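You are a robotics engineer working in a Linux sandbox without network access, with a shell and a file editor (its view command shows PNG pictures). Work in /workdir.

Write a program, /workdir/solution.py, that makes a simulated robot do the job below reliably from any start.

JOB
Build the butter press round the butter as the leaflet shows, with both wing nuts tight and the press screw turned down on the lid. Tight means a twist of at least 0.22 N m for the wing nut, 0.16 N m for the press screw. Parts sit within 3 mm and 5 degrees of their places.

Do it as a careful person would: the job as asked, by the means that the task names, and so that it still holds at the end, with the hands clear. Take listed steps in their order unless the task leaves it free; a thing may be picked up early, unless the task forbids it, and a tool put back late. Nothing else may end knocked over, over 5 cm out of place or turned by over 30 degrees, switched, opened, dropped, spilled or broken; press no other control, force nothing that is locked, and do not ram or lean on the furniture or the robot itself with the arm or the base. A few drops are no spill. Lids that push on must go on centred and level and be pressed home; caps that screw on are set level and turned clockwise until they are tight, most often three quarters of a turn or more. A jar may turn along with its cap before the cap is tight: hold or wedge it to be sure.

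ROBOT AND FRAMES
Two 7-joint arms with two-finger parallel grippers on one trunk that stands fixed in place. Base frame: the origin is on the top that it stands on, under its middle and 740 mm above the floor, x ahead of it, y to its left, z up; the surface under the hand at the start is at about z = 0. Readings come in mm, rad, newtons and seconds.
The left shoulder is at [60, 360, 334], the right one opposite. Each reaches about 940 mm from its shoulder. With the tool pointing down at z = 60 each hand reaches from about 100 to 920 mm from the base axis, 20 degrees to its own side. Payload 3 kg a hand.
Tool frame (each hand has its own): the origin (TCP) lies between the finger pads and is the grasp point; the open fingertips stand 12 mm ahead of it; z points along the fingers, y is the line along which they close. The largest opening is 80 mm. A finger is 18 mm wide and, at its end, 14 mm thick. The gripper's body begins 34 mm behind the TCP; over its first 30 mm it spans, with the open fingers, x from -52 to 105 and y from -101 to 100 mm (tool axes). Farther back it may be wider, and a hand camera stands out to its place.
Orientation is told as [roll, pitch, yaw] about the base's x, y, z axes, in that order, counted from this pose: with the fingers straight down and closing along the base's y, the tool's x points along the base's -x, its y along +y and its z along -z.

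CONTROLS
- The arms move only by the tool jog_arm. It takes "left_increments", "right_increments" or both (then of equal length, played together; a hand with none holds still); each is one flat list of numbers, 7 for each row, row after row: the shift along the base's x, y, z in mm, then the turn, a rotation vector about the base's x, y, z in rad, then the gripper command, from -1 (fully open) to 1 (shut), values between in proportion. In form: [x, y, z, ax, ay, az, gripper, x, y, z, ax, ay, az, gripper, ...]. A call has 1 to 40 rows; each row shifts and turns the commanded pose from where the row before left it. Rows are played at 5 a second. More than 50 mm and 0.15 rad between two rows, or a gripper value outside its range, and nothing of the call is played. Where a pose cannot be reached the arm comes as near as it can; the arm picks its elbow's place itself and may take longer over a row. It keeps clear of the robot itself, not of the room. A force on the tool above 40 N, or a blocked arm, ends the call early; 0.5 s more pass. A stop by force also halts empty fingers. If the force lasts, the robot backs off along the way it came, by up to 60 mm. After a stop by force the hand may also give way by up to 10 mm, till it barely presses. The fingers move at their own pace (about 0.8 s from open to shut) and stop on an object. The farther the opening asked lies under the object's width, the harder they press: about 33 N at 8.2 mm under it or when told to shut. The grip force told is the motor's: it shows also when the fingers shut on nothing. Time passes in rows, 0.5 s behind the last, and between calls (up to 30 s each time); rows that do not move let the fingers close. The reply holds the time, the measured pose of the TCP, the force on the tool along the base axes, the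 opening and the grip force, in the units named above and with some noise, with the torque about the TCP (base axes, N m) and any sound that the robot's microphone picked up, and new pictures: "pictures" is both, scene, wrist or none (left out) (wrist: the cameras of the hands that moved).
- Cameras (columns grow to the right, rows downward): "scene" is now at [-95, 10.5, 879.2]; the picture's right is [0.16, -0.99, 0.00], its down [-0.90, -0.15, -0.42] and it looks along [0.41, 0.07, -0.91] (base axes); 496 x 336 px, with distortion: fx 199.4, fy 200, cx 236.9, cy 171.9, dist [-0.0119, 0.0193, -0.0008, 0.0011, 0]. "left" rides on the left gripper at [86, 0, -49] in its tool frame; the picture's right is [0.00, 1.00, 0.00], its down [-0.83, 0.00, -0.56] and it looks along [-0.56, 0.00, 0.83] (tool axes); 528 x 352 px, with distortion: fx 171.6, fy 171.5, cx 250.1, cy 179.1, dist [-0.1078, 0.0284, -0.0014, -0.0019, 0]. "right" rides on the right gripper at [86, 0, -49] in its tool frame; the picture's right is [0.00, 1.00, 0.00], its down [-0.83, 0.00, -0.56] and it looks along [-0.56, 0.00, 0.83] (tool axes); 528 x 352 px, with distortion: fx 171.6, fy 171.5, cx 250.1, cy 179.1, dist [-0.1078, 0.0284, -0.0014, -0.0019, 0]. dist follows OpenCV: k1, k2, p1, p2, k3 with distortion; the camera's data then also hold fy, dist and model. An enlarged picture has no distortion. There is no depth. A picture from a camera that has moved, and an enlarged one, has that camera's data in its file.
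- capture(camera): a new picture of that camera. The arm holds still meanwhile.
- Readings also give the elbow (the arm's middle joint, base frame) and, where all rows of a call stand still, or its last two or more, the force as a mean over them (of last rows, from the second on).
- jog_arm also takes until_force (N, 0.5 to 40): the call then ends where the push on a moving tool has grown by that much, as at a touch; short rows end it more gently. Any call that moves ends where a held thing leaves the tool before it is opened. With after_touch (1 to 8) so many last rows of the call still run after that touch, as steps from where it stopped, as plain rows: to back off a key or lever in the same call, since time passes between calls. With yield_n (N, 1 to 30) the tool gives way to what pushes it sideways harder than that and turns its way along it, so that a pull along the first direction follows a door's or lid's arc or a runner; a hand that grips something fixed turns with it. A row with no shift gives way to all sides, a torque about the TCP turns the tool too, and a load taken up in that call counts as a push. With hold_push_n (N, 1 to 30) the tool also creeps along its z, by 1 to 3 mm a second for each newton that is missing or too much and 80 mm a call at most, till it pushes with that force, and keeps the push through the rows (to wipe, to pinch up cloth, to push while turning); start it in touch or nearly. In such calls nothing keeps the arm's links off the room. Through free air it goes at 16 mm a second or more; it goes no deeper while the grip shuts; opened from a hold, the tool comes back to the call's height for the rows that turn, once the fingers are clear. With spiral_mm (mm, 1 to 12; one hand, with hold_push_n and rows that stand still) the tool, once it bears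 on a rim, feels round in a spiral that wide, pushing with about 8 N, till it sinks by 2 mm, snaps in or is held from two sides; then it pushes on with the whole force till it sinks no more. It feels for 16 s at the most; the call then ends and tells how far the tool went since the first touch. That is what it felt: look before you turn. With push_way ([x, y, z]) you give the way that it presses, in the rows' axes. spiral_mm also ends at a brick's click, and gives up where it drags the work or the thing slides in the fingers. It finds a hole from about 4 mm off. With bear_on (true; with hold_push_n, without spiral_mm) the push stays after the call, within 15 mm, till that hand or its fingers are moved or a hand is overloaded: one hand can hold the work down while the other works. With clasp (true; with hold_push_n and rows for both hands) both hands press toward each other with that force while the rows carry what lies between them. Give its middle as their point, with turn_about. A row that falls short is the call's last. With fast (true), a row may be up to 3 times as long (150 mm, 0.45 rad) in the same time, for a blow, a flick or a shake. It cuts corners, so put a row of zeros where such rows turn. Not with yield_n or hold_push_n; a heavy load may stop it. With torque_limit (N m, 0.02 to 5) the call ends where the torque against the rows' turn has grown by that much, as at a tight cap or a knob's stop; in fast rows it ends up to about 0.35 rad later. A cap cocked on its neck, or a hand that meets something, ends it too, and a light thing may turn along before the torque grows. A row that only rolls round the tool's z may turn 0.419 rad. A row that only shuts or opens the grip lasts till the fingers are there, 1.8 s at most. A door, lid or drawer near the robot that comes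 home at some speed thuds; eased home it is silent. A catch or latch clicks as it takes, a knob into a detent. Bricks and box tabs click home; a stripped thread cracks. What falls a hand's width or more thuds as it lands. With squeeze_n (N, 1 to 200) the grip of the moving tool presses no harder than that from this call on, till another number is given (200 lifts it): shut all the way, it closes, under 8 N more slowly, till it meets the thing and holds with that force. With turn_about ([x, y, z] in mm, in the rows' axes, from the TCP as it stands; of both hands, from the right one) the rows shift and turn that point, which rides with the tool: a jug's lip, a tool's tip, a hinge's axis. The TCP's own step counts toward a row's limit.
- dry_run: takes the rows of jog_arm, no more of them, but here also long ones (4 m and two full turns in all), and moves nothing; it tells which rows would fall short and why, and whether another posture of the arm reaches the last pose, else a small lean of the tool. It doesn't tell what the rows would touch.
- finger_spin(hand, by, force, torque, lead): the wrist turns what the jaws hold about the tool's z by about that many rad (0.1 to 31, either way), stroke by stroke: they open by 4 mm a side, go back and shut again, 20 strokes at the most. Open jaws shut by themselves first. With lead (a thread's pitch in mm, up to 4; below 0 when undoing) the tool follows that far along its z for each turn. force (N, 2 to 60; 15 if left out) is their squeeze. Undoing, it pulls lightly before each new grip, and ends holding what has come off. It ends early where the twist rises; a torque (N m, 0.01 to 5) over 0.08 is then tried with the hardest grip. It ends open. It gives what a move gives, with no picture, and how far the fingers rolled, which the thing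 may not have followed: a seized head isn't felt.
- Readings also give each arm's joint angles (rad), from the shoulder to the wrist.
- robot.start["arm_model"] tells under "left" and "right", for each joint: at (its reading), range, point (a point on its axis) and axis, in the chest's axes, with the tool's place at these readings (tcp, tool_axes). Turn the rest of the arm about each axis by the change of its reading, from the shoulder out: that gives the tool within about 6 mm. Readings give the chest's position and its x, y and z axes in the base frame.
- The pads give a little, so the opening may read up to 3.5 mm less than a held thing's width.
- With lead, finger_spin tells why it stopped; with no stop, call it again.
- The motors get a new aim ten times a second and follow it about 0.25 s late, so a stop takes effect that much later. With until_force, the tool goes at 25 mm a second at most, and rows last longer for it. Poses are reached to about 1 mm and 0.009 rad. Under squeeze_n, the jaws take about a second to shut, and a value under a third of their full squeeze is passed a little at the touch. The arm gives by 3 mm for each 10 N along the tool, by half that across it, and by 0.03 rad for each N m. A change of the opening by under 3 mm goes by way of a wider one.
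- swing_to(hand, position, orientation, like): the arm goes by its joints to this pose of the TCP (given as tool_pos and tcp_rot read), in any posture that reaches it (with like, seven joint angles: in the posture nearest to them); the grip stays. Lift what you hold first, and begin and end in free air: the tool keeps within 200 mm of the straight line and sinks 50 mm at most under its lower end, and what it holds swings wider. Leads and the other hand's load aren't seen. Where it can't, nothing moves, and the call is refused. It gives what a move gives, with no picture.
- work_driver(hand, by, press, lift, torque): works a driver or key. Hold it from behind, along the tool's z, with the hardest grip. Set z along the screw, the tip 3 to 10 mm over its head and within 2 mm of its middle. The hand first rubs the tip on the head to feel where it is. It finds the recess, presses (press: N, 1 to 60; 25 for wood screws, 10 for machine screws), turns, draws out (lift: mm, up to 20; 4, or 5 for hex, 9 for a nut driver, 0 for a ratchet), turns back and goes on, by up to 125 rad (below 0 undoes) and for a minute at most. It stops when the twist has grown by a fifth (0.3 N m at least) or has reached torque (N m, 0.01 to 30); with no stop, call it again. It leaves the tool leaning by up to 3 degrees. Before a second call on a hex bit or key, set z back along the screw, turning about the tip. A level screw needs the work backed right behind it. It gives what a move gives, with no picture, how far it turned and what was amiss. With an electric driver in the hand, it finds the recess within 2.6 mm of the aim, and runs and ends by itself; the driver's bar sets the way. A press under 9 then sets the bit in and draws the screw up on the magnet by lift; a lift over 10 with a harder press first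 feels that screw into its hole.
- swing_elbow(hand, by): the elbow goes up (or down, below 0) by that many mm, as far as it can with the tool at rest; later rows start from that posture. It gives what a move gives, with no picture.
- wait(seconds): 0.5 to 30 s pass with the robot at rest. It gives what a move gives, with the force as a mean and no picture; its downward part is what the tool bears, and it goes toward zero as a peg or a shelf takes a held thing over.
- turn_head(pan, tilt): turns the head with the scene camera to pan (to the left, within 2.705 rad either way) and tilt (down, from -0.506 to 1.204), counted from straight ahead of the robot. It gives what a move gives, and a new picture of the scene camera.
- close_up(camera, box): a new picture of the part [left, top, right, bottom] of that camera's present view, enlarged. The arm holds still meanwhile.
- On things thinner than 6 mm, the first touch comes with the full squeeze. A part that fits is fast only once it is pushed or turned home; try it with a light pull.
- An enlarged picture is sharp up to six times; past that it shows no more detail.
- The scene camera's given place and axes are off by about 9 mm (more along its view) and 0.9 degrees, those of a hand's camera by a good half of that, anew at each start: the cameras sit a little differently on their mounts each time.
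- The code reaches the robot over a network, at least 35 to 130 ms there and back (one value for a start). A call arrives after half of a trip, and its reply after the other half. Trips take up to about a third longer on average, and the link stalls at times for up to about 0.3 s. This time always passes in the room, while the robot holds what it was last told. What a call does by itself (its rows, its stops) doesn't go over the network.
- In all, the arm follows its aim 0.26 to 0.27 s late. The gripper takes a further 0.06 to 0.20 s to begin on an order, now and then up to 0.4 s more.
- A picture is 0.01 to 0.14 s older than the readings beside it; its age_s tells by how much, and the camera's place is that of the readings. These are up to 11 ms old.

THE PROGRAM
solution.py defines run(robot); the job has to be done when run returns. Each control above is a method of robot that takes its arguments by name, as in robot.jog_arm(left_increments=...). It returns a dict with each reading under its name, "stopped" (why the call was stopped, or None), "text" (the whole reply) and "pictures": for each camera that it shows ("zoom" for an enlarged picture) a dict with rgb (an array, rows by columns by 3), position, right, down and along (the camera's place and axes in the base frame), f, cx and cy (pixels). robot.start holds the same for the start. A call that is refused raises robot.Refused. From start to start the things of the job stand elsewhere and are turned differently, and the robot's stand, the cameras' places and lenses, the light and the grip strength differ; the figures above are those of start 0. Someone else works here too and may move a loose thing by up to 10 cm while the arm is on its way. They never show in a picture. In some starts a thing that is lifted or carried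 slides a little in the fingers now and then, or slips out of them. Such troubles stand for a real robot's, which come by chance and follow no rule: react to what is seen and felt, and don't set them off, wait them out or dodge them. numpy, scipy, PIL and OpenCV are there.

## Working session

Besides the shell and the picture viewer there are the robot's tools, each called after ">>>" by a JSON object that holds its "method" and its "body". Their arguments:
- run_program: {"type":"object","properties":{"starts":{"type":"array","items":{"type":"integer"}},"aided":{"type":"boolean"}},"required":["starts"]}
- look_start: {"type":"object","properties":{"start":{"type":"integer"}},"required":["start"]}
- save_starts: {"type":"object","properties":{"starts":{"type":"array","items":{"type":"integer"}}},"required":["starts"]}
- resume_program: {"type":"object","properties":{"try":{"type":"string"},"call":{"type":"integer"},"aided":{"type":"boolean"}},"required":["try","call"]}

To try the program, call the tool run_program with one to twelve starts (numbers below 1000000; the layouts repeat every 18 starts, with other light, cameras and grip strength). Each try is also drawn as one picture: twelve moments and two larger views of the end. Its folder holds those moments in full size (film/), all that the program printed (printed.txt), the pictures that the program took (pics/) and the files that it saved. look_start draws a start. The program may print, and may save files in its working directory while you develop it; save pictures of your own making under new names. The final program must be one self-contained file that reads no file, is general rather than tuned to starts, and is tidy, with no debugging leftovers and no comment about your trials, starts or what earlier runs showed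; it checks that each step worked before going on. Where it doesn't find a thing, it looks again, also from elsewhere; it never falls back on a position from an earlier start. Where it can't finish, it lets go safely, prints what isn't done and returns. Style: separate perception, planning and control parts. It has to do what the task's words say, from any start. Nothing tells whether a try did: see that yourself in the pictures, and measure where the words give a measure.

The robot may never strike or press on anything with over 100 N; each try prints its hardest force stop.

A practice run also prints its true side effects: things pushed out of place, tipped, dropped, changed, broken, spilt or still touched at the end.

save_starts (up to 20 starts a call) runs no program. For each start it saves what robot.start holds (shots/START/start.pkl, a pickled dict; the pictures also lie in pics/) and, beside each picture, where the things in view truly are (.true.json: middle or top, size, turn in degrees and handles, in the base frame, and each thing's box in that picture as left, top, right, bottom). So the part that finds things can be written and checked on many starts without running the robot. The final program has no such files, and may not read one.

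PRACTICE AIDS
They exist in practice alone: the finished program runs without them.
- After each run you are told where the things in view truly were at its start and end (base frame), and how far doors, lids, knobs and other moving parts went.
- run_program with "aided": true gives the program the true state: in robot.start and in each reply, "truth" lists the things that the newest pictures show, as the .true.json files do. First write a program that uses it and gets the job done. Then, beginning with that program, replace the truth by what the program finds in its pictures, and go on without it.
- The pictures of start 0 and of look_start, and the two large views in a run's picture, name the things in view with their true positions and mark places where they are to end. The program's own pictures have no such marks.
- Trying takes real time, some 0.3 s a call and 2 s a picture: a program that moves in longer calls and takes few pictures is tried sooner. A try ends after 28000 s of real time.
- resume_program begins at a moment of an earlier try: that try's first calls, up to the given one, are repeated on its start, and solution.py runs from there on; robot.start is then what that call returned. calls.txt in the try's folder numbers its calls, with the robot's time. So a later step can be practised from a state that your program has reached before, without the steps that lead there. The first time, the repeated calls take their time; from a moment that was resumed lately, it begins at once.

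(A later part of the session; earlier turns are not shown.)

```bash
cd /workdir; cat src/f_job.py
```

```text
# ======================================================================================
# The job
# ======================================================================================

ATTEMPTS = 5
MOUNT_PLAY = np.array([5, 5, 10, 0.012, 0.012, 0.012])      # how far a camera may sit from its stated pose
PRESS_PLAY = np.array([3, 3, 0.3, 0.002, 0.002, 0.03])
SEARCH = [(0, 0), (0, 0), (1.2, 0), (-1.2, 0), (0, 1.2), (0, -1.2), (1.3, 1.3), (-1.3, -1.3), (1.3, -1.3), (-1.3, 1.3),
          (2.4, 0), (-2.4, 0)]


class Job:
    """Keeps track of the things on the table and works through the leaflet."""

    def __init__(self, robot):
        self.hands = self.left, self.right = Hand(robot, "left"), Hand(robot, "right")
        self.press = None       # the board with all that is built on it
        self.things = []        # all else on the table
        self.plan = None        # the plan that is being carried out
        self.blocked = set()    # the postures that the robot did not reach
        self.open_seats = {name: list(step.seats) for name, step in STEPS.items()}

    @property
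    def scene(self):
        return [self.press, TRUNK] + self.things

    def others(self, part):
        return [thing for thing in self.scene if thing is not part]

    def parts(self, step):
        parts = [thing for thing in self.things if thing.name == step.name]
        if not parts:
            raise Trouble(f"the {step.name} was not found")
        return parts

    def goals(self, step):
        return step.goals(self.press, self.open_seats[step.name])

    def take_turn(self, hand):
        for other in self.hands:
            if other is not hand:
                other.retire()

    # ---- Looking over the table ----

    def overview(self, hand, x, y):
        """A view from high above a point of the table."""
        self.take_turn(hand)
        hand.swing(camera_over(np.array([x + 64, y, 0]), 440, 0, 0.596, hand.camera))
        hand.set_opening(80)
        return hand.look([(x + a, y + b, 0) for a in span(240) for b in span(340)])

    def calibrate(self):
        """Finds the board, and from views round it how the two cameras really sit."""
        views = []
        for hand in self.hands:
            hand.go(hand.front)
        for hand in self.hands:
            views.append(self.overview(hand, 336, 60))
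            self.press = self.press or detect([PlanView(views[-1])], "board", [], least=0.3)
            if not self.press:
                raise Trouble("the board was not found")
            middle = apply(self.press.pose, [0, 0, 40])
            for yaw, pitch in (-1.4, 0.45), (0.3, 0.05):
                hand.go(camera_over(middle, 300, hand.sign * yaw, pitch, hand.camera))
                views.append(hand.look(apply(self.press.pose, self.press.shape.corners())))
        loose = {self.press: ON_TABLE, self.left.mount: MOUNT_PLAY, self.right.mount: MOUNT_PLAY}
        fit(views, [self.press], loose, [self.press], 12)
        scores = [agreement([view], self.press, []) for view in views]
        note('calibrated', scores, [difference(shift(), hand.mount.pose) for hand in self.hands], self.press)  # DEBUG
        if min(scores) < 0.5:
            raise Trouble("the views of the board do not agree")

    def find_press(self, plan):
        if settle([plan.view], self.press, self.scene) < 0.5:
            board = detect([plan], "board", [], least=0.25)
            if not board:
                raise Trouble("the press was not found")
            turns = round(wrap(heading(self.press.pose) - heading(board.pose)) / np.pi)
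            self.press.pose = board.pose @ turn(z=turns * np.pi)
            note('press moved', settle([plan.view], self.press, []), self.press)  # DEBUG

    def survey(self):
        """Lists anew all that stands on the table."""
        plans = [PlanView(self.overview(*place)) for place in
                 ((self.right, 336, 60), (self.right, 336, -240), (self.left, 336, 360))]
        self.find_press(plans[0])
        found = [self.press] + [leaflet for plan in plans for leaflet in plan.leaflets()]
        found += [thing for thing in self.things if thing.kind and still_there(plans, thing, self.scene)]
        for name in list(KINDS)[1:]:
            for _ in range(len(self.open_seats.get(name, [name])) - sum(thing.name == name for thing in found)):
                thing = detect(plans, name, found)
                note('found' if not self.things else 'refound', name, thing)  # DEBUG
                found += [thing] if thing else []
        butter = [thing for thing in found if thing.name == "butter" and not self.things]
        found += [Thing("dish", DISH, thing.pose) for thing in butter] + [thing for thing in self.things if thing.name == "dish"]
        self.things = found[1:] + [box for plan in plans for box in plan.clutter(found + [ARM_FEET])]

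    # ---- Taking and carrying ----

    def get_ready(self, plans):
        """The first plan that the robot finds within its reach, with the hand swung to its beginning."""
        refused = set()
        for plan in plans:
            if plan.posture not in refused | self.blocked:
                self.take_turn(plan.hand)
                if plan.hand.swing(plan.route.poses[0]) and plan.hand.can_follow(plan.route):
                    note('plan', plan.part.name, plan.hand.side, 'fit' if plan.step else 'rake' if plan.grip.rakes else 'carry', plan.cost, plan.grasp[:3, 3], lean(plan.grasp), plan.route.room, plan.goal[:2, 3])  # DEBUG
                    self.plan = plan
                    return plan
                refused.add(plan.posture)
                note('  no', plan.part.name, plan.hand.side, plan.cost, plan.grasp[:3, 3], lean(plan.grasp), plan.route.room)  # DEBUG
                if len(refused) > 5:
                    break
        return None

    def look_closely(self, hand, part, reach=5):
        view = hand.look(part.surroundings(15 + reach))
        before = part.pose
        score = settle([view], part, self.scene, reach)
        note('close look', score, difference(before, part.pose)[:2], part, view)  # DEBUG
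        if score < part.kind.faintest or abs(wrap(heading(part.pose) - heading(before))) > 0.5:
            part.pose = before
            raise Trouble(f"the {part.name} is not where it was")

    def approach(self, plan):
        """Brings the open fingers down round the part, after a close look at it."""
        hand, part = plan.hand, plan.part
        hand.opening = plan.grip.opening
        hand.go_by(*hand.arm.way_down(part.pose @ plan.grasp, plan.grip.depth)[:2])
        self.look_closely(hand, part)
        hand.go_by(raised(part.pose @ plan.grasp, plan.grip.depth))
        if hand.touch(part.pose @ plan.grasp, 5):
            note('met', difference(part.pose @ plan.grasp, hand.pose), hand.force)  # DEBUG
            raise Trouble(f"the fingers met something beside the {part.name}")

    def pick(self, plan):
        """Takes the part, and lifts it."""
        hand, part, grip = plan.hand, plan.part, plan.grip
        self.approach(plan)
        hand.set_opening(0, squeeze_n=grip.squeeze)
        note('gripped', hand.width, difference(hand.pose, part.pose @ plan.grasp)[:3])  # DEBUG
        if not -4.5 < hand.width - grip.width < 2.5 + 42 * max(grip.skews):
            raise Trouble(f"the fingers did not get the {part.name}")
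        plan.held, plan.origin = inverse(hand.pose) @ part.pose, part.pose
        plan.held[1, 3] = inverse(plan.grasp)[1, 3]
        hand.rise(grip.depth)

    def carry(self, plan, back=False):
        way = plan.crossing[::-1] if back else plan.crossing
        plan.hand.travel(path(plan.hand.aim, way[0]) + way[1:])
        if plan.hand.width < plan.grip.width - 5:
            raise Dropped("the part slipped out of the fingers")

    def release(self, plan, opening=0):
        hand = plan.hand
        plan.part.pose, plan.held = hand.pose @ plan.held, None
        hand.set_opening(max(opening, hand.width + RELEASE_GAP, plan.grip.width + RELEASE_GAP))
        hand.rise(plan.grip.depth)
        hand.go_by(hand.arm.outward(raised(hand.aim, 40)))

    def set_down(self, plan, goal, height):
        """Lowers the held part from so high above a goal till it stands, and lets it go."""
        plan.hand.go(raised(goal @ inverse(plan.held), height))
        plan.hand.touch(raised(goal @ inverse(plan.held), -8), 4, row=2.5)
        note('set down', difference(goal, plan.hand.pose @ plan.held))  # DEBUG
        self.release(plan)
        plan.part.pose = levelled(plan.part.pose, goal[2, 3])

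    def rake(self, plan):
        hand = plan.hand
        self.approach(plan)
        start, end = hand.aim, plan.pull()[-1]
        hand.touch(end, 8)
        note('raked', difference(end, hand.pose), hand.force)  # DEBUG
        plan.part.pose = shift(*(hand.aim @ shift(-RAKE_GAP) - start)[:2, 3]) @ plan.part.pose
        hand.go(shift(*3 * unit((start - end)[:2, 3])) @ hand.aim)
        hand.go_by(hand.arm.outward(raised(hand.aim, LOOK_HEIGHT)))

    def move_aside(self, step, later=()):
        """Moves one of the step's parts to where it is easier to take; tells whether there was a way."""
        plans = (plan_detours(step, part, self.goals(step), self.hands, self.scene, later) for part in self.parts(step))
        plan = self.get_ready(itertools.chain.from_iterable(plans))
        if not plan:
            return False
        if plan.grip.rakes:
            self.rake(plan)
        else:
            self.pick(plan)
            self.carry(plan)
            self.set_down(plan, plan.goal, plan.hover)
        self.look_closely(plan.hand, plan.part, reach=10)
        return True

    def clear_crossbar(self):
        """Takes the crossbar from behind the board while it can be had, if the mould will be in the hand's way."""
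        step, later = STEPS["crossbar"], [Thing("mould", MOULD, self.press.pose)]
        for _ in range(4):
            if next(plan_fittings(step, self.parts(step), self.goals(step), self.hands, self.scene + later, EASY), None):
                return
            if not (self.move_aside(step, later) or self.move_aside(step)):
                return

    # ---- Fitting ----

    def sight(self, plan, seat, gripped, evidence):
        """Measures the held part and the press in one picture."""
        hand, part = plan.hand, plan.part
        part.pose = hand.pose @ gripped
        view = hand.look(np.vstack([part.surroundings(8), part.at(self.press.pose @ seat).surroundings(8),
                                    apply(self.press.pose, [(x, y, TOP) for x in span(80) for y in span(45)])]))
        before = self.press.pose  # DEBUG
        self.check_press(view)
        score = fit_held(view, part, self.scene, hand.pose, evidence)
        note('sight', score, difference(before, self.press.pose)[:2], difference(gripped, inverse(hand.pose) @ part.pose), view, part)  # DEBUG
        plan.held = inverse(hand.pose) @ part.pose

    def check_press(self, view):
        before = self.press.pose
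        fit([view], [self.press], {self.press: PRESS_PLAY}, self.scene)
        score = agreement([view], self.press, self.scene)
        if score < .6: note('  press', score, view, self.press)  # DEBUG
        self.press.pose = levelled(self.press.pose, 0) if score > 0.35 else before
        if score <= 0.35:
            raise Trouble("the press is not where it was")

    def push_home(self, step, hand, home):
        """Lowers the held part from above its seat; tells whether it got there."""
        hand.go(raised(home, step.entry + 5))
        if step.entry > step.lead_in and hand.touch(raised(home, step.lead_in + 3), 4):
            note('insert early', difference(home, hand.pose), hand.force)  # DEBUG
            return False
        if not hand.touch(raised(home, step.lead_in - 5), step.push, row=1.5):
            hand.touch(raised(home, -6), step.push, row=3)
        if step.thread + 1.2 < (hand.pose - home)[2, 3] < step.lead_in - 1:
            hand.touch(raised(home, -6), 1.5 * step.push, row=1.5)
        note('insert', difference(home, hand.pose), hand.force, hand.torque)  # DEBUG
        return (hand.pose - home)[2, 3] < step.thread + 1.8

    def insert(self, plan, seat):
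        """Tries the part on its seat, and if it catches, a little beside it."""
        hand, step, gripped = plan.hand, plan.step, plan.held
        for offset, evidence in zip(SEARCH, itertools.cycle([0.11, 0.04])):
            self.sight(plan, seat, gripped, evidence)
            home = self.press.pose @ shift(*offset) @ seat @ inverse(plan.held)
            if self.push_home(step, hand, home):
                return
            hand.travel(path(hand.aim, raised(home, plan.hover), row=(8, 0.1)))
        raise Trouble(f"the {step.name} does not go in")

    def tighten(self, plan, seat):
        """Turns a threaded part down, half a turn to each grip, till it holds its torque."""
        hand, step = plan.hand, plan.step
        axis, lowest = (self.press.pose @ seat)[:3, 3], self.press.pose @ seat @ plan.grasp
        for _ in range(int(2 * (step.thread + 5) / step.pitch) + 4):
            gap = (hand.pose @ plan.held)[2, 3] - axis[2]
            upright = lean(hand.aim) < 0.02
            tight = hand.twist(axis, step.pitch / 2 + 0.4, step.torque, 0.3 if upright and gap > 1 + step.pitch else 0.1)
            gap = (hand.pose @ plan.held)[2, 3] - axis[2]
            note('turn', tight, (hand.pose @ plan.held)[:3, 3] - axis, hand.force, hand.torque[2], hand.width)  # DEBUG
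            if tight:
                return
            hand.set_opening(TURNING_OPENING)
            end = turn_about(axis, -np.pi) @ raised(lowest, max(gap, 1))
            hand.travel(path(hand.aim, end) + stroke(end, axis, np.pi, row=0.4))
            hand.set_opening(0)
            plan.held = inverse(hand.pose) @ shift(z=gap) @ self.press.pose @ seat
            if hand.width < plan.grip.width - 5:
                raise Dropped(f"the {step.name} came off")
        raise Trouble(f"the {step.name} does not get tight")

    def verify(self, plan, seat):
        hand, part = plan.hand, plan.part
        view = hand.look(self.press.surroundings(0))
        self.check_press(view)
        part.pose = self.press.pose @ seat
        fit([view], [part], {part: np.array([3, 3, 3, 0.05, 0.05, 0.05])}, self.scene)
        note('verify', agreement([view], part, self.scene), difference(seat, inverse(self.press.pose) @ part.pose), view, part, self.press)  # DEBUG

    def choose(self, step):
        """A plan for the next part of a step; where there is no fair one, the part is moved aside first."""
        for dearest in FAIR, FAIR, FAIR, FAIR, DESPERATE:
            plan = self.get_ready(plan_fittings(step, self.parts(step), self.goals(step), self.hands, self.scene, dearest))
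            if plan:
                return plan
            if dearest == FAIR and not self.move_aside(step):
                break
        plan = self.get_ready(plan_fittings(step, self.parts(step), self.goals(step), self.hands, self.scene, DESPERATE))
        if not plan:
            raise Trouble(f"no hand can bring the {step.name} to its place")
        return plan

    def fit_part(self, step):
        plan = self.choose(step)
        seat = inverse(self.press.pose) @ plan.goal
        self.pick(plan)
        self.carry(plan)
        self.insert(plan, seat)
        if step.thread:
            self.plan = None
            self.tighten(plan, seat)
        self.release(plan, TURNING_OPENING if step.thread else 0)
        self.verify(plan, seat)
        self.things.remove(plan.part)
        self.press.shape = self.press.shape.joined(plan.part.shape, seat)
        seats = self.open_seats[step.name]
        del seats[int(np.argmin([norm((other - seat)[:3, 3]) for other in seats]))]

    # ---- Working through the leaflet ----

    def put_back(self, plan):
        """Takes a held part back along the way that it came."""
        hand, way = plan.hand, plan.crossing
        nearest = int(np.argmin([norm(difference(hand.aim, pose) * [1, 1, 0.3, 100, 100, 100]) for pose in way]))
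        hand.rise(max((way[nearest] - hand.aim)[2, 3], 1))
        hand.travel(path(hand.aim, way[nearest]) + way[nearest::-1])
        self.set_down(plan, plan.origin, plan.grip.depth)

    def back_off(self):
        """After trouble: puts a held part back, and frees the fingers."""
        plan, self.plan = self.plan, None
        if plan and plan.held is not None and plan.hand.width > plan.grip.width - 5:
            try:
                return self.put_back(plan)
            except Trouble:
                if plan.held is not None:
                    plan.hand.touch(raised(plan.hand.aim, -(plan.hand.aim @ plan.held)[2, 3] - 5), 4)
        for hand in self.hands:
            if hand.pose[2, 3] < READY_HEIGHT - 10:
                if hand.opening < hand.width + 2:
                    hand.set_opening(hand.width + RELEASE_GAP)
                hand.play(path(hand.aim, raised(hand.aim, 40), row=(8, 0.1)))

    def persist(self, action, *arguments):
        """Tries an action, and after trouble again with a fresh look over the table."""
        for attempt in range(ATTEMPTS):
            try:
                if attempt and self.press:
                    self.survey()
                return action(*arguments)
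            except Trouble as trouble:
                print(f"Trouble: {trouble}.")
                note('TROUBLE', str(trouble), [h.pose[:3, 3] for h in self.hands])  # DEBUG
                if isinstance(trouble, Blocked) and self.plan:
                    self.blocked.add(self.plan.posture)
                self.back_off()
        raise Trouble("it was tried too often")

    def work(self):
        if not self.press:
            self.persist(self.calibrate)
            self.survey()
        for step in STEPS.values():
            if step.name == "butter" and self.open_seats["butter"]:
                self.persist(self.clear_crossbar)
            while self.open_seats[step.name]:
                checkpoint(self)  # DEBUG
                self.persist(self.fit_part, step)
        for hand in self.hands:
            hand.retire()


def run(robot):
    Job(robot).work()
```

```bash
cd /workdir; cat dev.py; cat build.py; ./lg 027_start109 | grep -v -E "still 0\.[5-9]| off " | cut -c1-200 | head -150
```

```text
import pickle, time, traceback, os, copy
RESUME = None
_log, _views, _state = [], [], dict(calls=0, clock=0, truth=None, job=None)
NAMES={'press board':'board','pattern plate':'plate','butter block':'butter','long mould side':'side','short mould end':'end','brass clamp':'clamp','pressing lid':'lid','crossbar':'crossbar','wing nut':'nut','press screw':'screw','grooved block':'rack','holding block':'block'}
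def _fmt(a):
    if isinstance(a, Thing):
        s = f"<{a.name} {_fmt(a.pose[:3,3])} {np.degrees(heading(a.pose)):.1f}"
        c = [t for t in _state['truth'] or [] if NAMES.get(t['name']) == a.name]
        if c:
            t = min(c, key=lambda t: norm(np.array(t['centre']) - a.centre()))
            s += f" err {_fmt(a.centre() - t['centre'])} {(np.degrees(heading(a.pose)) - t['yaw'] + 90) % 180 - 90:.1f} t{t['tilt']}"
        return s + ">"
    if isinstance(a, View): return f"v{a.number}"
    if isinstance(a, np.ndarray) and a.shape == (6,): return _fmt(a[:3]) + '(' + ' '.join('%.0f' % (1000 * v) for v in a[3:]) + ')'
    if isinstance(a, (list, tuple, np.ndarray)): return '[' + ' '.join(_fmt(v) for v in a) + ']'
    if isinstance(a, (float, np.floating)): return ('%.2f' if abs(a) < 3 else '%.1f') % a
    return str(a)
def note(*a):
    _out.write(f"{_state['calls']:4d} {_state['clock']:6.1f} " + ' '.join(_fmt(x) for x in a) + '\n'); _out.flush()
    for v in a:
        if isinstance(v, View) and _state['job'] and _state['job'].press:
            _views.append((a[0], v.number, [copy.copy(t) for t in _state['job'].scene], [copy.copy(t) for t in a if isinstance(t, Thing)], v.mount.pose.copy()))
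_shots = {}
_look = Hand.look
def _logged_look(self, points):
    v = _look(self, points); v.number = _state['calls']
    _shots[v.number] = dict(pic=_state['pic'], hand=self.side, pose=self.pose, width=self.width, mount=self.mount.pose, truth=_state['truth'])
    return v
Hand.look = _logged_look
class Proxy:
    def __init__(s, robot): s._r, s.start, s.Refused = robot, robot.start, robot.Refused
    def __getattr__(s, name):
        if name.startswith('_'): raise AttributeError(name)
        def call(**k):
            _state['calls'] += 1
            r = getattr(s._r, name)(**k)
            _state['clock'] = r.get('clock', _state['clock'])
            for line in r.get('text', '').splitlines():
                if any(w in line.lower() for w in ('sound', 'heard', 'thud', 'click', 'crack', 'slid', 'gave way')): note('TEXT', name, line[:250])
            if r.get('pictures'):
                _state['pic'] = list(r['pictures'].values())[0]
                if r.get('truth'): _state['truth'] = r['truth']
            return r
        return call
def checkpoint(job):
    robots = [h.robot for h in job.hands]
    for h in job.hands: h.robot = None; h.arm.descents = {}; h.reply = None
    _dump((job, _state['calls']), f"state{_state['calls']}.pkl")
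    for h, r in zip(job.hands, robots): h.robot = r
    note('CHECKPOINT')
_CLASSES = {c.__name__: c for c in (Job, Hand, Arm, Thing, Shape, Kind, Route, Plan, Grip, Step)}
class _P(pickle.Pickler):
    def persistent_id(s, o): return o.__name__ if isinstance(o, type) and _CLASSES.get(o.__name__) is o else None
    def reducer_override(s, o):
        if _CLASSES.get(type(o).__name__) is type(o): return object.__new__, (type(o),), o.__dict__
        return NotImplemented
class _U(pickle.Unpickler):
    def persistent_load(s, n): return _CLASSES[n]
def _dump(o, f):
    with open(f, 'wb') as h: _P(h).dump(o)
def load(f):
    with open(f, 'rb') as h: return _U(h).load()
def run(robot):
    global _out
    _out = open('log.txt', 'w'); robot = Proxy(robot); t0 = time.time()
    if RESUME:
        job, _state['calls'] = load(RESUME)
        for h in job.hands: h.robot = robot
        for n, seats in job.open_seats.items(): seats[:] = [min(STEPS[n].seats, key=lambda x: norm((x - o)[:3, 3])) for o in seats]
        for t in job.things:
            if t.kind: t.kind = KINDS[t.name]; t.shape = t.kind.shape
    else: job = Job(robot)
    _state['job'] = job
    try: job.work()
    except Exception as e:
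        note('FAILED', traceback.format_exc()); print('FAILED', repr(e))
    note('END', time.time() - t0, time.process_time())
    _dump((_shots, _views), 'views.pkl')
import glob,sys,re
def text(files): return ''.join(open(f).read() for f in files)
src=text(sorted(glob.glob('/workdir/src/[a-y]_*.py')))
dev=open('/workdir/dev.py').read()
open('/workdir/lib.py','w').write(src+dev+'\ndef note(*a): pass\n')
if len(sys.argv)>1:
    if sys.argv[1]=='final': out=''.join(l for l in src.splitlines(True) if not l.rstrip().endswith('# DEBUG'))
    else:
        out=src+dev
        if len(sys.argv)>2 and sys.argv[2]!='-': out=out.replace('RESUME = None','RESUME = %r'%('/workdir/runs/'+sys.argv[2]))
        out+=text(sys.argv[3:])
    open('/workdir/solution.py','w').write(out)
  24   51.6 calibrated [0.77 0.80 0.84 0.79 0.86 0.86] [[3.9 2.70 -9.2](-8 -5 2) [-3.3 0.41 -0.44](6 9 1)] <board [293.0 45.8 0.00] 98.3 err [0.96 -0.15 0.00] 0.3 t0>
  43  100.6 plan plate right fit 2.19 [10.0 0.00 21.8] 0.15 0.81 [292.9 45.7]
  45  104.5 close look 0.84 [-1.08 0.78] <plate [327.1 257.0 0.00] 69.5 err [0.13 -0.02 0.00] -0.5 t0> v45
  48  109.9 gripped 52.1 [0.03 -0.05 -0.12]
  51  116.7 sight 0.95 [-0.71 -0.31] [0.09 0.08 -0.06](0 -2 -1) v51 <plate [292.8 45.0 36.5] 98.3 err [-0.19 0.04 0.49] 0.3 t0>
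  54  121.8 insert [-0.10 0.45 0.49](2 -1 -3) [-0.50 0.70 0.10] [-0.02 0.02 0.02]
  58  125.4 verify 0.82 [0.29 -0.13 -0.14](2 -0 0) v58 <plate [292.3 45.7 21.9] 98.4 err [0.34 0.66 -0.14] 0.4 t0> <board [292.2 45.4 0.00] 98.4 err [0.23 -0.65 0.00] 0.4 t0>
  65  146.0 plan crossbar left rake 3.6 [0.00 -29.5 25.9] 0.24 0.57 [456.3 71.7]
  67  148.9 close look 0.83 [-0.81 0.88] <crossbar [495.5 72.7 0.00] 90.1 err [-0.52 0.68 -1.00] 0.1 t0> v67
  70  154.5 raked [28.0 0.32 0.32](-2 3 1) [-0.30 0.20 0.10]
  73  157.0 close look 0.81 [-2.47 0.09] <crossbar [481.8 72.5 -0.00] 90.0 err [0.82 0.46 -1.00] 0.0 t0> v73
  76  169.1 plan crossbar left rake 2.45 [0.00 -29.5 24.0] 0.00 0.89 [457.8 72.5]
  78  172.0 close look 0.83 [0.00 -0.13] <crossbar [481.8 72.3 0.00] 90.1 err [0.82 0.33 -1.00] 0.1 t0> v78
  81  178.0 raked [-0.42 -0.26 -0.50](2 -2 -4) [-0.30 -0.10 0.30]
  84  180.4 close look 0.79 [0.02 -0.08] <crossbar [457.8 72.4 0.00] 89.7 err [-0.16 1.35 -1.00] -0.3 t0> v84
  87  190.2 plan butter left fit 4.4 [-10.0 0.00 28.9] 0.45 0.03 [292.2 45.4]
  89  193.3 close look 0.50 [-4.9 0.27] <butter [296.7 458.8 4.0] 97.1 err [1.73 -0.23 -0.50] 1.1 t0> v89
  92  199.8 gripped 48.1 [0.47 0.55 0.64]
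  96  213.7   held 0.70 0.86 True [0.07 0.65 -0.78](-0 13 2)
  96  213.7 sight 0.86 [0.90 -0.18] [0.07 0.65 -0.78](-0 13 2) v96 <butter [292.6 45.5 52.3] -81.6 err [0.68 0.35 -0.19] 0.4 t0>
  98  217.3 insert [0.19 0.53 0.68](6 3 1) [-0.50 -0.10 0.30] [0.07 -0.01 0.01]
 102  221.5 verify 0.87 [1.47 -0.27 1.84](7 -28 0) v102 <butter [292.9 47.4 41.8] -81.6 err [0.09 0.87 1.33] -0.6 t0> <board [292.8 45.9 0.00] 98.4 err [0.82 -0.11 -0.00] 0.4 t0>
 105  227.4 plan side left fit -0.67 [0.00 0.00 76.5] 0.00 0.33 [258.7 40.9]
 107  230.5 close look 0.94 [-0.35 0.07] <side [420.1 395.8 8.0] -94.9 err [1.05 0.80 -0.00] 0.1 t0> v107
 110  236.6 gripped 13.3 [-0.45 0.50 0.10]
 113  244.7 sight 0.76 [0.56 0.39] [-0.41 0.34 -0.06](1 1 3) v113 <side [257.8 40.3 91.0] -82.1 err [0.83 0.47 -0.04] -0.1 t1>
 117  253.1 insert [0.05 -0.01 -0.34](-4 1 -4) [0.00 -1.60 0.60] [0.03 -0.01 -0.02]
 121  257.2 verify 0.95 [0.49 0.11 0.05](1 -1 -4) v121 <side [259.0 41.9 18.1] -81.8 err [1.02 0.85 0.05] 0.2 t0> <board [293.3 46.5 0.00] 98.4 err [1.29 0.47 -0.00] 0.4 t0>
 124  264.6 plan side left fit -0.21 [0.00 0.00 76.5] 0.00 0.40 [327.4 51.5]
 126  267.1 close look 0.92 [-1.58 -0.35] <side [471.0 390.9 8.0] -95.0 err [0.01 -0.09 -0.00] -0.0 t0> v126
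 129  272.9 gripped 13.4 [0.21 -0.19 0.60]
 133  284.4 sight 0.91 [-0.23 0.55] [0.66 0.59 -0.16](0 3 1) v133 <side [327.5 52.1 91.6] 98.3 err [0.59 1.15 0.56] 0.3 t0>
 137  293.3 insert [0.46 -0.19 -0.44](-1 2 3) [-0.30 -0.20 0.20] [0.03 0.01 0.05]
 141  297.2 verify 0.91 [0.32 -0.74 0.46](-5 -5 -1) v141 <side [327.8 51.9 18.5] 98.3 err [0.63 0.69 0.46] 0.3 t0> <board [293.0 46.5 0.00] 98.3 err [0.96 0.48 0.00] 0.3 t0>
 147  311.8 plan end right fit 2.21 [0.00 -15.0 69.8] 0.60 0.86 [284.8 102.4]
 149  314.3 close look 0.95 [0.38 0.61] <end [454.8 -181.2 8.0] 100.0 err [0.76 -0.22 -0.00] 0.0 t0> v149
 152  319.4 gripped 12.3 [0.73 0.10 0.57]
 155  325.8 sight 0.86 [-0.05 -0.53] [-0.09 -0.02 -0.00](-0 0 0) v155 <end [285.6 102.3 101.1] 98.7 err [1.56 0.41 0.12] -0.3 t0>
 158  334.7 insert [0.21 0.25 0.05](-3 -2 -3) [0.80 -0.10 1.40] [0.01 -0.01 -0.04]
 162  339.0 verify 0.95 [-0.22 0.09 0.72](-9 -7 -1) v162 <end [284.7 101.6 28.7] 98.3 err [0.49 0.32 0.72] 0.3 t0> <board [293.0 45.9 0.00] 98.3 err [0.99 -0.08 0.00] 0.3 t0>
 165  344.0 plan end right fit 2.38 [0.00 15.0 69.8] 0.60 0.95 [301.2 -10.0]
 167  346.5 close look 0.93 [0.22 0.20] <end [444.6 -122.4 8.0] -79.8 err [0.62 -0.37 0.00] 0.2 t0> v167
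 170  351.5 gripped 11.9 [-0.01 -0.23 -0.53]
 173  357.9 sight 0.88 [-0.21 -0.11] [-0.04 -0.05 -0.05](-0 -0 0) v173 <end [301.9 -9.9 100.3] -81.5 err [0.76 0.29 0.29] 0.5 t1>
 176  366.9 insert [0.36 0.60 -0.18](-1 -2 4) [-0.40 -0.80 0.90] [0.00 0.01 0.02]
 180  371.1 verify 0.95 [0.40 0.20 -0.13](11 -7 2) v180 <end [301.0 -9.6 27.9] -81.5 err [0.35 0.18 -0.14] 0.5 t0> <board [293.0 45.9 0.00] 98.4 err [1.01 -0.10 -0.00] 0.4 t0>
 183  376.2 plan clamp right fit 3.7 [0.00 -15.0 45.1] 0.60 0.36 [282.7 115.6]
 185  379.4 close look 0.92 [0.49 0.37] <clamp [234.5 -177.7 -0.00] 82.2 err [0.53 0.28 -0.00] 0.2 t0> v185
 188  383.9 gripped 12.5 [0.09 -0.36 0.17]
 191  391.0 sight 0.92 [-0.44 0.10] [0.33 0.02 0.03](0 1 -1) v191 <clamp [282.7 115.8 101.7] 98.5 err [0.79 0.75 -0.32] -0.5 t1>
 194  397.6 insert [0.73 0.81 0.85](1 2 1) [-0.40 -0.90 1.20] [0.01 -0.02 -0.04]
 198  401.3 verify 0.95 [0.22 -0.18 -0.50](4 16 0) v198 <clamp [282.7 116.2 62.5] 98.4 err [0.74 0.45 -1.50] 0.4 t0> <board [292.8 46.2 0.00] 98.4 err [0.83 0.16 0.00] 0.4 t0>
 206  422.2 plan clamp left fit 6.2 [0.00 35.0 45.1] 0.60 0.87 [303.1 -23.6]
 208  425.6 close look 0.92 [-0.46 0.37] <clamp [280.2 -141.4 0.00] 88.2 err [0.24 -0.44 0.00] 0.2 t0> v208
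 211  430.2 gripped 12.6 [-0.25 0.77 0.07]
 214  438.4 sight 0.89 [-0.08 -0.40] [-0.02 0.40 0.07](-0 -0 -0) v214 <clamp [302.8 -23.1 100.8] 98.6 err [-0.21 -0.18 -0.20] -0.4 t1>
 217  445.0 insert [-0.30 -0.93 0.34](1 1 -0) [0.10 0.30 1.40] [0.01 0.03 -0.01]
 221  448.8 verify 0.86 [-1.60 -0.13 1.42](3 1 -1) v221 <clamp [303.2 -25.2 64.4] 98.4 err [0.29 -0.16 0.42] 0.4 t0> <board [292.5 46.1 0.00] 98.4 err [0.52 0.10 0.00] 0.4 t0>
 228  466.9 plan lid right fit -0.63 [0.00 0.00 28.0] 0.00 0.15 [292.5 46.1]
 230  470.6 close look 0.83 [-0.65 -0.14] <lid [346.6 -229.0 0.00] 95.0 err [0.61 0.01 0.00] -0.0 t0> v230
 233  475.7 gripped 23.2 [0.41 0.41 0.40]
 236  483.1 sight 0.82 [-0.07 -0.86] [-0.10 0.54 0.09](0 -1 -5) v236 <lid [292.5 45.2 103.3] 98.9 err [-0.45 0.15 0.31] -0.1 t0>
 239  488.6 insert [0.01 0.46 -0.19](2 2 -1) [0.10 0.50 1.10] [-0.04 -0.01 -0.02]
 243  492.7 verify 0.78 [0.34 -0.83 -0.99](-2 -6 4) v243 <lid [293.1 45.9 79.0] 98.6 err [0.09 -0.16 -0.99] -0.4 t0> <board [292.3 45.5 0.00] 98.4 err [0.33 -0.52 -0.00] 0.4 t0>
 250  509.3 plan crossbar left fit -0.06 [0.00 0.00 20.5] 0.00 0.56 [292.3 45.5]
 252  512.3 close look 0.77 [0.79 -0.01] <crossbar [458.6 72.3 0.00] 89.7 err [0.63 1.34 -1.00] -0.3 t0> v252
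 255  517.2 gripped 33.8 [-0.07 -0.86 0.10]
 258  522.8   press 0.59 v258 <board [293.0 45.9 0.01] 98.9 err [1.07 -0.11 0.01] 0.9 t0>
 258  522.8 sight 0.79 [0.71 0.39] [-0.17 0.35 -0.10](-0 -1 1) v258 <crossbar [291.9 45.2 166.9] 98.3 err [-0.10 0.22 -1.10] 0.3 t0>
 261  529.7 insert [-0.40 -0.20 0.19](0 4 -2) [-0.50 0.80 1.60] [0.17 0.02 -0.09]
 265  533.8 verify 0.74 [0.76 0.45 1.70](6 -5 1) v265 <crossbar [292.6 47.2 127.7] 98.4 err [-0.38 2.19 0.70] -0.6 t0> <board [293.1 46.6 0.00] 98.3 err [1.11 0.55 0.00] 0.3 t0>
 271  551.1 plan nut right fit 1.44 [0.00 0.00 13.5] 0.00 0.13 [308.7 -60.3]
 273  554.1 close look 0.78 [-0.51 -0.52] <nut [365.9 -328.0 0.00] 106.7 err [-0.13 -0.04 0.25] 0.7 t0> v273
 276  559.2 gripped 16.6 [-0.33 0.16 0.00]
 279  565.9 sight 0.82 [-0.75 -0.81] [-0.24 0.18 -0.01](-0 -0 -5) v279 <nut [308.1 -61.0 166.4] 143.2 err [0.11 -0.02 -0.33] 0.2 t0>
 282  570.8 insert [-0.18 -0.21 7.5](1 2 -2) [-0.30 0.20 0.40] [0.03 0.01 -0.01]
 283  573.6 turn False [-0.06 -0.15 6.9] [-0.30 1.00 -0.50] 0.01 16.6
 287  582.4 turn False [-0.20 -0.60 6.3] [0.20 -3.9 0.80] -0.02 16.4
 291  591.1 turn False [-0.65 -0.50 5.6] [-1.80 -3.8 3.5] 0.01 16.6
 295  599.6 turn False [-0.13 -0.32 5.0] [-0.30 -1.10 0.50] 0.02 16.5
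 299  608.1 turn False [-0.30 -0.56 4.1] [-1.10 -0.80 3.1] -0.01 16.6
 303  616.2 turn False [-0.39 -0.45 3.5] [2.10 -0.20 2.70] -0.02 16.3
 307  624.3 turn False [-0.10 -0.56 2.92] [-0.50 1.80 0.40] -0.03 16.5
 311  632.1 turn False [0.22 -0.64 2.32] [0.20 0.80 -0.10] -0.04 16.5
 315  640.2 turn False [0.04 -0.66 1.62] [-0.40 -1.30 1.80] 0.01 16.2
 319  653.2 turn False [-0.18 -0.74 1.12] [1.80 1.10 -3.1] -0.02 16.5
 323  667.3 turn False [0.20 -0.26 0.52] [1.80 1.60 -3.8] -0.03 16.5
 327  680.9 turn False [-0.22 -0.59 -0.58] [0.20 2.20 -0.90] -0.01 16.5
 331  688.2 stop stopped in row 3 (right hand): the torque grew by the amount asked; the commanded pose is now the measured one [307.8 -61.3 162.5] [0.00 1.00 0.20] [0.06 0.02 -0.13]
 332  689.5   creep -0.23 [0.00 -0.03 0.07] [-0.90 0.40 0.20] 16.5
 333  690.7   creep -0.26 [0.05 -0.04 0.12] [1.00 0.80 -0.20] 16.5
 334  691.9   creep -0.30 [-0.01 -0.03 0.16] [-0.70 0.20 0.30] 16.5
 335  693.1   creep -0.34 [0.00 -0.02 0.20] [-1.60 -0.40 1.50] 16.5
 336  694.3   creep -0.38 [0.00 -0.04 0.15] [0.60 3.7 0.10] 16.5
 337  695.5   creep -0.42 [0.04 -0.07 0.19] [1.00 0.00 0.30] 16.6
 338  696.7   creep -0.46 [0.06 -0.13 0.19] [1.00 1.20 0.70] 16.7
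 339  698.0   creep -0.50 [0.06 -0.03 0.15] [0.00 0.30 -0.60] 16.7
 340  699.2   creep -0.54 [0.00 0.00 0.13] [-0.80 -0.40 1.10] 16.8
 341  700.4   creep -0.58 [0.04 -0.07 0.20] [0.10 3.5 0.00] 16.9
 342  701.6   creep -0.62 [0.06 -0.09 0.18] [-0.30 -0.90 1.70] 16.9
 343  702.9   creep -0.66 [0.03 0.03 0.09] [0.40 3.2 -0.30] 16.9
 344  704.1   creep -0.71 [-0.02 -0.04 0.10] [0.00 -0.10 0.10] 16.9
 345  705.3   creep -0.75 [-0.01 0.01 0.09] [-0.20 0.20 0.30] 16.9
 346  706.6   creep -0.79 [0.01 -0.03 0.04] [-1.40 -1.90 1.80] 16.9
 347  707.8   creep -0.83 [0.03 0.01 0.06] [-0.60 -0.10 2.30] 16.8
 348  709.0   creep -0.87 [0.04 -0.10 0.00] [-0.80 0.40 1.40] 16.9
 349  710.2   creep -0.91 [-0.01 0.06 -0.09] [0.30 -0.20 -0.40] 16.8
 350  711.4   creep -0.94 [0.06 -0.08 0.04] [-0.50 -1.30 0.40] 16.8
 351  712.7   creep -0.98 [-0.08 -0.15 0.19] [0.30 -1.10 -0.20] 16.8
 352  713.9   creep -1.02 [-0.06 -0.10 0.32] [-0.20 -0.10 -1.00] 16.8
 353  715.1   creep -1.06 [0.12 0.08 0.32] [0.90 -0.20 0.90] 16.9
 354  716.3   creep -1.09 [0.14 0.06 0.46] [0.70 -0.70 0.10] 16.9
 354  716.3 turn True [0.24 -0.09 -0.68] [0.70 -0.70 0.10] 0.46 16.9
 358  720.6 verify 0.59 [-0.31 0.46 0.06](-0 -19 -4) v358 <nut [307.9 -61.5 146.1] 143.1 err [-0.08 -0.75 0.31] 27.1 t0> <board [292.7 45.7 0.00] 98.3 err [0.71 0.71 0.00] 0.3 t0>
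 365  736.6 plan nut left fit 8.2 [0.00 0.00 13.5] 0.00 0.01 [277.1 152.6]
 367  741.6 close look 0.83 [0.11 0.13] <nut [149.4 -193.6 0.00] 69.5 err [1.42 0.44 0.25] -0.5 t0> v367
 370  746.8 gripped 0.00 [-0.08 -0.06 0.50]
 370  746.8 TROUBLE the fingers did not get the nut [[149.5 -193.5 13.0] [-60.3 -880.2 419.9]]
 390  787.1   still 0.00 <nut [149.4 -193.6 0.00] 69.5 err [-72.6 -3.6 0.25] -21.5 t0>
 390  787.1 refound nut <nut [222.5 -190.1 0.00] 92.2 err [0.51 -0.09 0.25] 1.2 t0>
 392  819.7 plan nut left carry 2.17 [0.00 0.00 14.8] 0.15 0.98 [340.0 -180.0]
 394  823.3 close look 0.83 [-0.32 0.77] <nut [222.2 -189.3 -0.00] 91.4 err [0.19 0.68 0.25] 0.4 t0> v394
 397  828.3 gripped 16.8 [0.49 0.08 0.78]
 401  836.6 set down [-0.30 -0.38 -0.00](4 1 2)
 405  840.9 close look 0.84 [0.76 0.19] <nut [340.5 -180.2 0.00] 103.7 err [0.46 0.81 0.25] -0.3 t0> v405
 412  860.2 plan nut right fit 0.12 [0.00 0.00 13.5] 0.00 0.18 [276.8 152.2]
 414  863.2 close look 0.85 [-0.57 -1.19] <nut [339.9 -181.4 0.00] 103.8 err [-0.11 -0.38 0.25] -0.2 t0> v414
 417  868.4 gripped 16.2 [0.39 -0.28 0.10]
 420  875.6 sight 0.83 [-0.43 -0.60] [-0.38 0.31 -0.10](0 0 -4) v420 <nut [276.4 151.8 167.4] 143.2 err [0.41 -0.12 -0.35] 0.2 t0>
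 422  879.6 insert [0.12 0.45 7.6](-4 3 2) [0.00 1.10 -3.1] [0.03 -0.03 0.01]
 423  882.5 turn False [0.21 1.20 7.1] [-0.70 3.8 -2.00] 0.01 16.2
 427  890.3 turn False [0.01 1.40 6.5] [0.00 4.7 0.00] -0.01 16.6
 431  899.2 turn False [-1.20 1.15 5.8] [-6.9 -1.90 2.20] 0.02 16.6
 435  907.5 turn False [-1.00 1.19 5.4] [-4.1 1.60 0.00] 0.04 16.2
 439  916.1 turn False [-1.28 0.97 4.8] [-4.1 0.70 -0.50] 0.01 16.5
 443  925.0 turn False [-1.00 1.24 4.2] [-5.0 3.6 -0.20] -0.04 16.3
 447  933.6 turn False [-1.41 0.87 3.3] [-3.5 2.90 0.00] 0.00 16.8
 451  941.7 turn False [-1.07 0.97 2.51] [-4.6 2.50 -0.60] -0.01 16.4
 455  950.0 turn False [-1.04 1.10 1.60] [-4.3 -0.30 0.50] -0.05 16.6
 459  962.4 turn False [-1.11 1.12 1.10] [-2.20 3.0 0.10] 0.02 16.4
 463  975.5 turn False [-1.00 1.23 0.70] [-3.3 0.50 0.10] 0.03 16.2
 467  987.8 turn False [-0.87 1.41 0.00] [-3.8 -0.90 -0.20] 0.04 16.5
 471  994.4 stop stopped in row 3 (right hand): the torque grew by the amount asked; the commanded pose is now the measured one [276.1 151.6 162.7] [-1.00 -1.50 -0.30] [0.00 0.03 -0.07]
 472  995.6   creep -0.25 [-0.01 0.05 0.07] [-0.10 -0.40 -0.30] 16.5
 473  996.8   creep -0.29 [0.01 -0.01 0.10] [0.00 1.70 -0.70] 16.5
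 474  998.0   creep -0.33 [0.01 -0.03 0.15] [-0.10 -0.80 0.80] 16.5
 475  999.2   creep -0.37 [0.01 0.05 0.21] [0.80 0.40 -0.30] 16.5
 476 1000.4   creep -0.41 [-0.03 -0.06 0.19] [1.10 -0.30 -0.40] 16.5
 477 1001.6   creep -0.45 [0.02 0.12 0.21] [0.40 -0.40 -0.40] 16.5
 478 1002.9   creep -0.49 [0.06 0.04 0.12] [-0.40 0.20 -0.20] 16.6
```

```bash
cd /workdir; ./lg 027_start109 478 | grep -v -E "still 0\.[5-9]| off " | cut -c1-200 | head -90; ls runs/027_start109; cat runs/027_start109/printed.txt | tail -30 | cut -c1-300
```

```text
 478 1002.9   creep -0.49 [0.06 0.04 0.12] [-0.40 0.20 -0.20] 16.6
 479 1004.1   creep -0.53 [0.02 0.10 0.19] [-1.30 -0.90 0.80] 16.8
 480 1005.3   creep -0.57 [0.02 -0.04 0.20] [0.10 -0.10 0.10] 16.9
 481 1006.5   creep -0.61 [-0.03 0.11 0.07] [-0.50 -0.20 -0.20] 17.1
 482 1007.7   creep -0.65 [-0.02 -0.01 0.13] [-0.20 0.80 0.50] 17.1
 483 1008.9   creep -0.69 [0.00 0.04 0.14] [-1.90 -1.40 0.70] 17.1
 484 1010.2   creep -0.73 [0.03 -0.06 0.09] [-0.10 0.50 0.40] 17.1
 485 1011.4   creep -0.77 [0.03 -0.01 0.11] [-1.90 -1.20 0.20] 17.1
 486 1012.6   creep -0.81 [0.03 -0.03 -0.05] [-2.40 -0.70 0.40] 16.7
 487 1013.8   creep -0.85 [0.02 -0.04 0.04] [-3.6 -1.40 0.40] 16.6
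 488 1015.0   creep -0.90 [-0.01 -0.04 -0.10] [-0.20 -1.20 0.40] 16.8
 489 1016.2   creep -0.93 [-0.05 -0.04 0.06] [-0.10 -0.50 1.50] 16.8
 490 1017.5   creep -0.96 [0.00 0.13 0.19] [-2.60 1.80 -0.40] 16.8
 491 1018.7   creep -1.01 [-0.14 0.00 0.29] [-2.80 -0.40 0.20] 16.9
 492 1019.9   creep -1.04 [-0.09 0.11 0.39] [-4.1 0.60 0.70] 16.9
 492 1019.9 turn True [-0.61 0.23 -0.09] [-4.1 0.60 0.70] 0.39 16.9
 496 1024.2 verify 0.58 [0.18 -0.19 0.12](-7 -7 -22) v496 <nut [276.0 151.8 146.1] 142.3 err [-0.05 -0.33 0.37] 23.3 t0> <board [291.9 44.8 0.00] 98.6 err [-0.08 -0.24 5.0] -0.4 t0>
 499 1031.2 plan screw right fit -0.66 [0.00 0.00 65.0] 0.00 0.37 [291.9 44.8]
 501 1033.7 close look 0.54 [1.05 -0.56] <screw [465.4 -238.9 8.0] -80.0 err [1.45 0.11 -0.85] -0.0 t0> v501
 504 1039.2 gripped 41.3 [-0.05 0.31 0.20]
 507 1046.2   held 0.55 0.62 False [-2.10 0.03 -0.56](-1 -32 -0)
 507 1046.2 sight 0.62 [0.62 0.22] [-0.31 -0.10 -0.06](0 -1 0) v507 <screw [290.0 45.3 159.2] -81.2 err [1.12 0.13 -0.69] -0.2 t1>
 510 1052.0 insert [0.40 -0.26 16.4](1 -4 4) [4.5 1.70 -3.7] [-0.09 0.01 -0.02]
 511 1054.8 turn False [-1.30 -0.55 14.4] [-2.10 -0.70 -0.40] 0.00 41.3
 515 1062.8 turn False [-0.72 -0.47 12.3] [-0.40 0.00 -0.50] -0.07 40.8
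 519 1071.0 turn False [-0.60 -0.64 10.4] [-3.5 0.60 1.40] 0.01 41.3
 523 1079.2 turn False [-0.71 -0.67 8.5] [-3.3 -0.20 -0.10] -0.02 41.1
 527 1087.6 turn False [-0.78 -0.42 6.4] [-3.6 0.40 -0.30] 0.03 41.4
 531 1096.0 turn False [-1.12 -0.81 4.5] [-3.8 -0.90 0.00] -0.01 41.4
 535 1104.0 turn False [-1.04 -0.79 2.16] [-2.10 -0.30 0.10] -0.03 41.2
 539 1117.2 stop stopped in row 30 (right hand): the torque grew by the amount asked; the commanded pose is now the measured one [291.9 44.6 177.9] [0.70 0.10 -0.50] [0.00 0.01 -0.13]
 540 1119.1   creep -2.84 [-0.02 0.04 0.15] [-0.90 -1.20 2.20] 41.5
 541 1120.3   creep -2.88 [0.02 0.05 0.21] [0.20 -0.80 2.90] 41.5
 542 1121.6   creep -2.92 [-0.02 0.03 0.22] [-0.10 -1.20 2.30] 41.5
 543 1122.8   creep -2.95 [-0.01 0.00 0.22] [-0.80 -0.70 3.7] 41.5
 544 1124.0   creep -3.00 [0.00 0.00 0.26] [-0.10 -0.70 2.50] 41.5
 545 1125.3   creep -3.0 [-0.01 0.02 0.29] [-1.10 -2.20 2.30] 41.5
 545 1125.3 turn True [-0.68 -0.36 0.26] [-1.10 -2.20 2.30] 0.29 41.5
 549 1129.7 verify 0.71 [-1.38 0.37 0.77](-2 1 0) v549 <screw [292.3 44.2 114.8] -81.6 err [0.18 -0.74 -0.08] -4.6 t0> <board [292.4 45.6 0.00] 98.4 err [0.42 0.64 5.0] -0.6 t0>
 553 1139.6 END 1968.1 127.2
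calls.txt
film
film.png
log.txt
pics
printed.txt
solution.py
state102.pkl
state121.pkl
state141.pkl
state162.pkl
state180.pkl
state198.pkl
state221.pkl
state243.pkl
state265.pkl
state358.pkl
state37.pkl
state496.pkl
state84.pkl
views.pkl
Trouble: the fingers did not get the nut.
```

```bash
cd /workdir; for s in 112 116 117 129; do echo == $s; ./lg 027_start$s | grep -E "creep|turn True|TEXT|stop " | awk '{ if ($3=="creep") printf "%s ", $7; else print substr($0,1,150) }' | tr -d ']' ; done | cut -c1-330
```

```text
== 112
 388  832.0 stop stopped in row 3 (left hand): the torque grew by the amount asked; the commanded pose is now the measured one [290.2 -51.5 163.0 [-0
0.07 0.14 0.16 0.26 0.18 0.19 0.13 0.24 0.25 0.17 0.19 0.05 0.08 0.12 0.07 0.02 -0.07 0.03 0.26 0.20 0.22 0.42  410  859.0 turn True [-0.65 -1.35 0.11 [-1.00 -2.20 1.90 0.42 16.6
 477 1006.3 stop stopped in row 3 (left hand): the torque grew by the amount asked; the commanded pose is now the measured one [344.1 157.7 162.6 [0.
0.11 0.13 0.12 0.20 0.16 0.23 0.15 0.13 0.15 0.21 0.15 0.07 0.04 0.06 0.04 0.01 -0.04 -0.06 0.09 0.22 0.26 0.32 0.48  500 1035.3 turn True [-0.57 1.06 0.27 [-0.80 -1.50 -0.20 0.48 16.7
 550 1146.2 stop stopped in row 30 (right hand): the torque grew by the amount asked; the commanded pose is now the measured one [317.7 52.4 177.8 [0
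0.15 0.19 0.23 0.24 0.26 0.26 0.28  557 1155.6 turn True [0.52 -1.10 0.48 [0.10 -1.90 2.30 0.28 41.5
== 116
  50  112.2 stop stopped in row 3 (left hand): the arm was blocked (arm near the other arm); the commanded pose is now the measured one [160.8 188.4 7
 441  907.5 stop stopped in row 4 (left hand): the torque grew by the amount asked; the commanded pose is now the measured one [337.2 179.9 163.1 [-0
0.11 0.15 0.11 0.18 0.18 0.21 0.14 0.12 0.06 0.13 0.11 0.05 0.05 0.05 0.07 0.01 0.08 0.23 0.25 0.32 0.34  462  932.6 turn True [0.51 0.80 0.01 [-3.2 3.6 -0.20 0.34 17.0
 552 1134.0 stop stopped in row 3 (left hand): the torque grew by the amount asked; the commanded pose is now the measured one [320.5 -33.6 163.3 [0.
0.09 0.13 0.13 0.17 0.22 0.19 0.21 0.15 0.15 0.15 0.14 0.05 0.09 0.09 0.06 0.02 -0.08 -0.03 0.26 0.20 0.35  573 1159.9 turn True [0.02 -0.93 0.16 [-2.50 2.80 -2.60 0.35 16.8
 625 1269.1 stop stopped in row 31 (right hand): the torque grew by the amount asked; the commanded pose is now the measured one [329.2 73.6 179.9 [0
0.15 0.20 0.22 0.28  629 1273.8 turn True [-0.38 1.19 1.13 [0.40 0.40 -0.70 0.28 41.0
== 117
 354  763.5 stop stopped in row 4 (left hand): the torque grew by the amount asked; the commanded pose is now the measured one [340.2 -43.9 162.5 [1.
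0.10 0.22 0.16 0.04 0.03 0.06 0.10 0.04 0.13 0.07 0.00 0.01 -0.04 -0.08 0.01 0.05 0.15 0.20 0.29 0.27 0.41  375  790.4 turn True [0.59 0.46 0.01 [0.70 -2.30 0.20 0.41 16.6
 441  938.6 stop stopped in row 3 (left hand): the torque grew by the amount asked; the commanded pose is now the measured one [315.9 172.1 163.2 [-0
0.06 0.15 0.04 0.14 0.13 0.12 0.15 0.11 0.10 0.05 0.02 0.05 0.10 0.09 0.00 -0.01 -0.02 0.20 0.28 0.20 0.16 0.29 0.38  464  968.0 turn True [-0.75 -0.14 0.09 [-4.1 -2.50 -0.30 0.38 17.1
 514 1085.3 stop stopped in row 30 (right hand): the torque grew by the amount asked; the commanded pose is now the measured one [329.2 65.3 180.2 [0
0.17 0.17 0.20 0.20 0.23 0.23 0.26 0.24 0.49  523 1096.6 turn True [1.66 0.35 1.80 [-0.50 2.80 0.00 0.49 41.4
== 129
 356  768.5 stop stopped in row 3 (left hand): the torque grew by the amount asked; the commanded pose is now the measured one [317.6 -24.7 162.8 [0.
0.10 0.10 0.09 0.12 0.05 0.06 0.04 0.02 0.00 0.03 -0.01 -0.02 -0.08 -0.08 -0.03 0.22 0.19 0.15 0.29 0.27 0.29 0.44  378  797.5 turn True [0.29 -0.54 0.13 [-0.60 -1.20 -2.20 0.44 16.8
 470 1019.0 stop stopped in row 4 (left hand): the torque grew by the amount asked; the commanded pose is now the measured one [326.5 192.3 163.4 [0.
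0.12 0.07 0.09 0.06 0.12 0.08 0.00 -0.01 0.10 -0.01 0.03 -0.09 -0.02 0.09 0.18 0.20 0.18 0.30 0.29 0.43  490 1046.3 turn True [-0.17 0.01 0.72 [-0.80 -1.60 4.2 0.43 16.8
 540 1159.6 stop stopped in row 30 (right hand): the torque grew by the amount asked; the commanded pose is now the measured one [322.3 84.2 178.2 [-
0.18 0.14 0.19 0.24 0.26 0.25 0.28  547 1168.7 turn True [-0.57 -1.46 0.19 [0.70 -1.00 0.10 0.28 41.5
```

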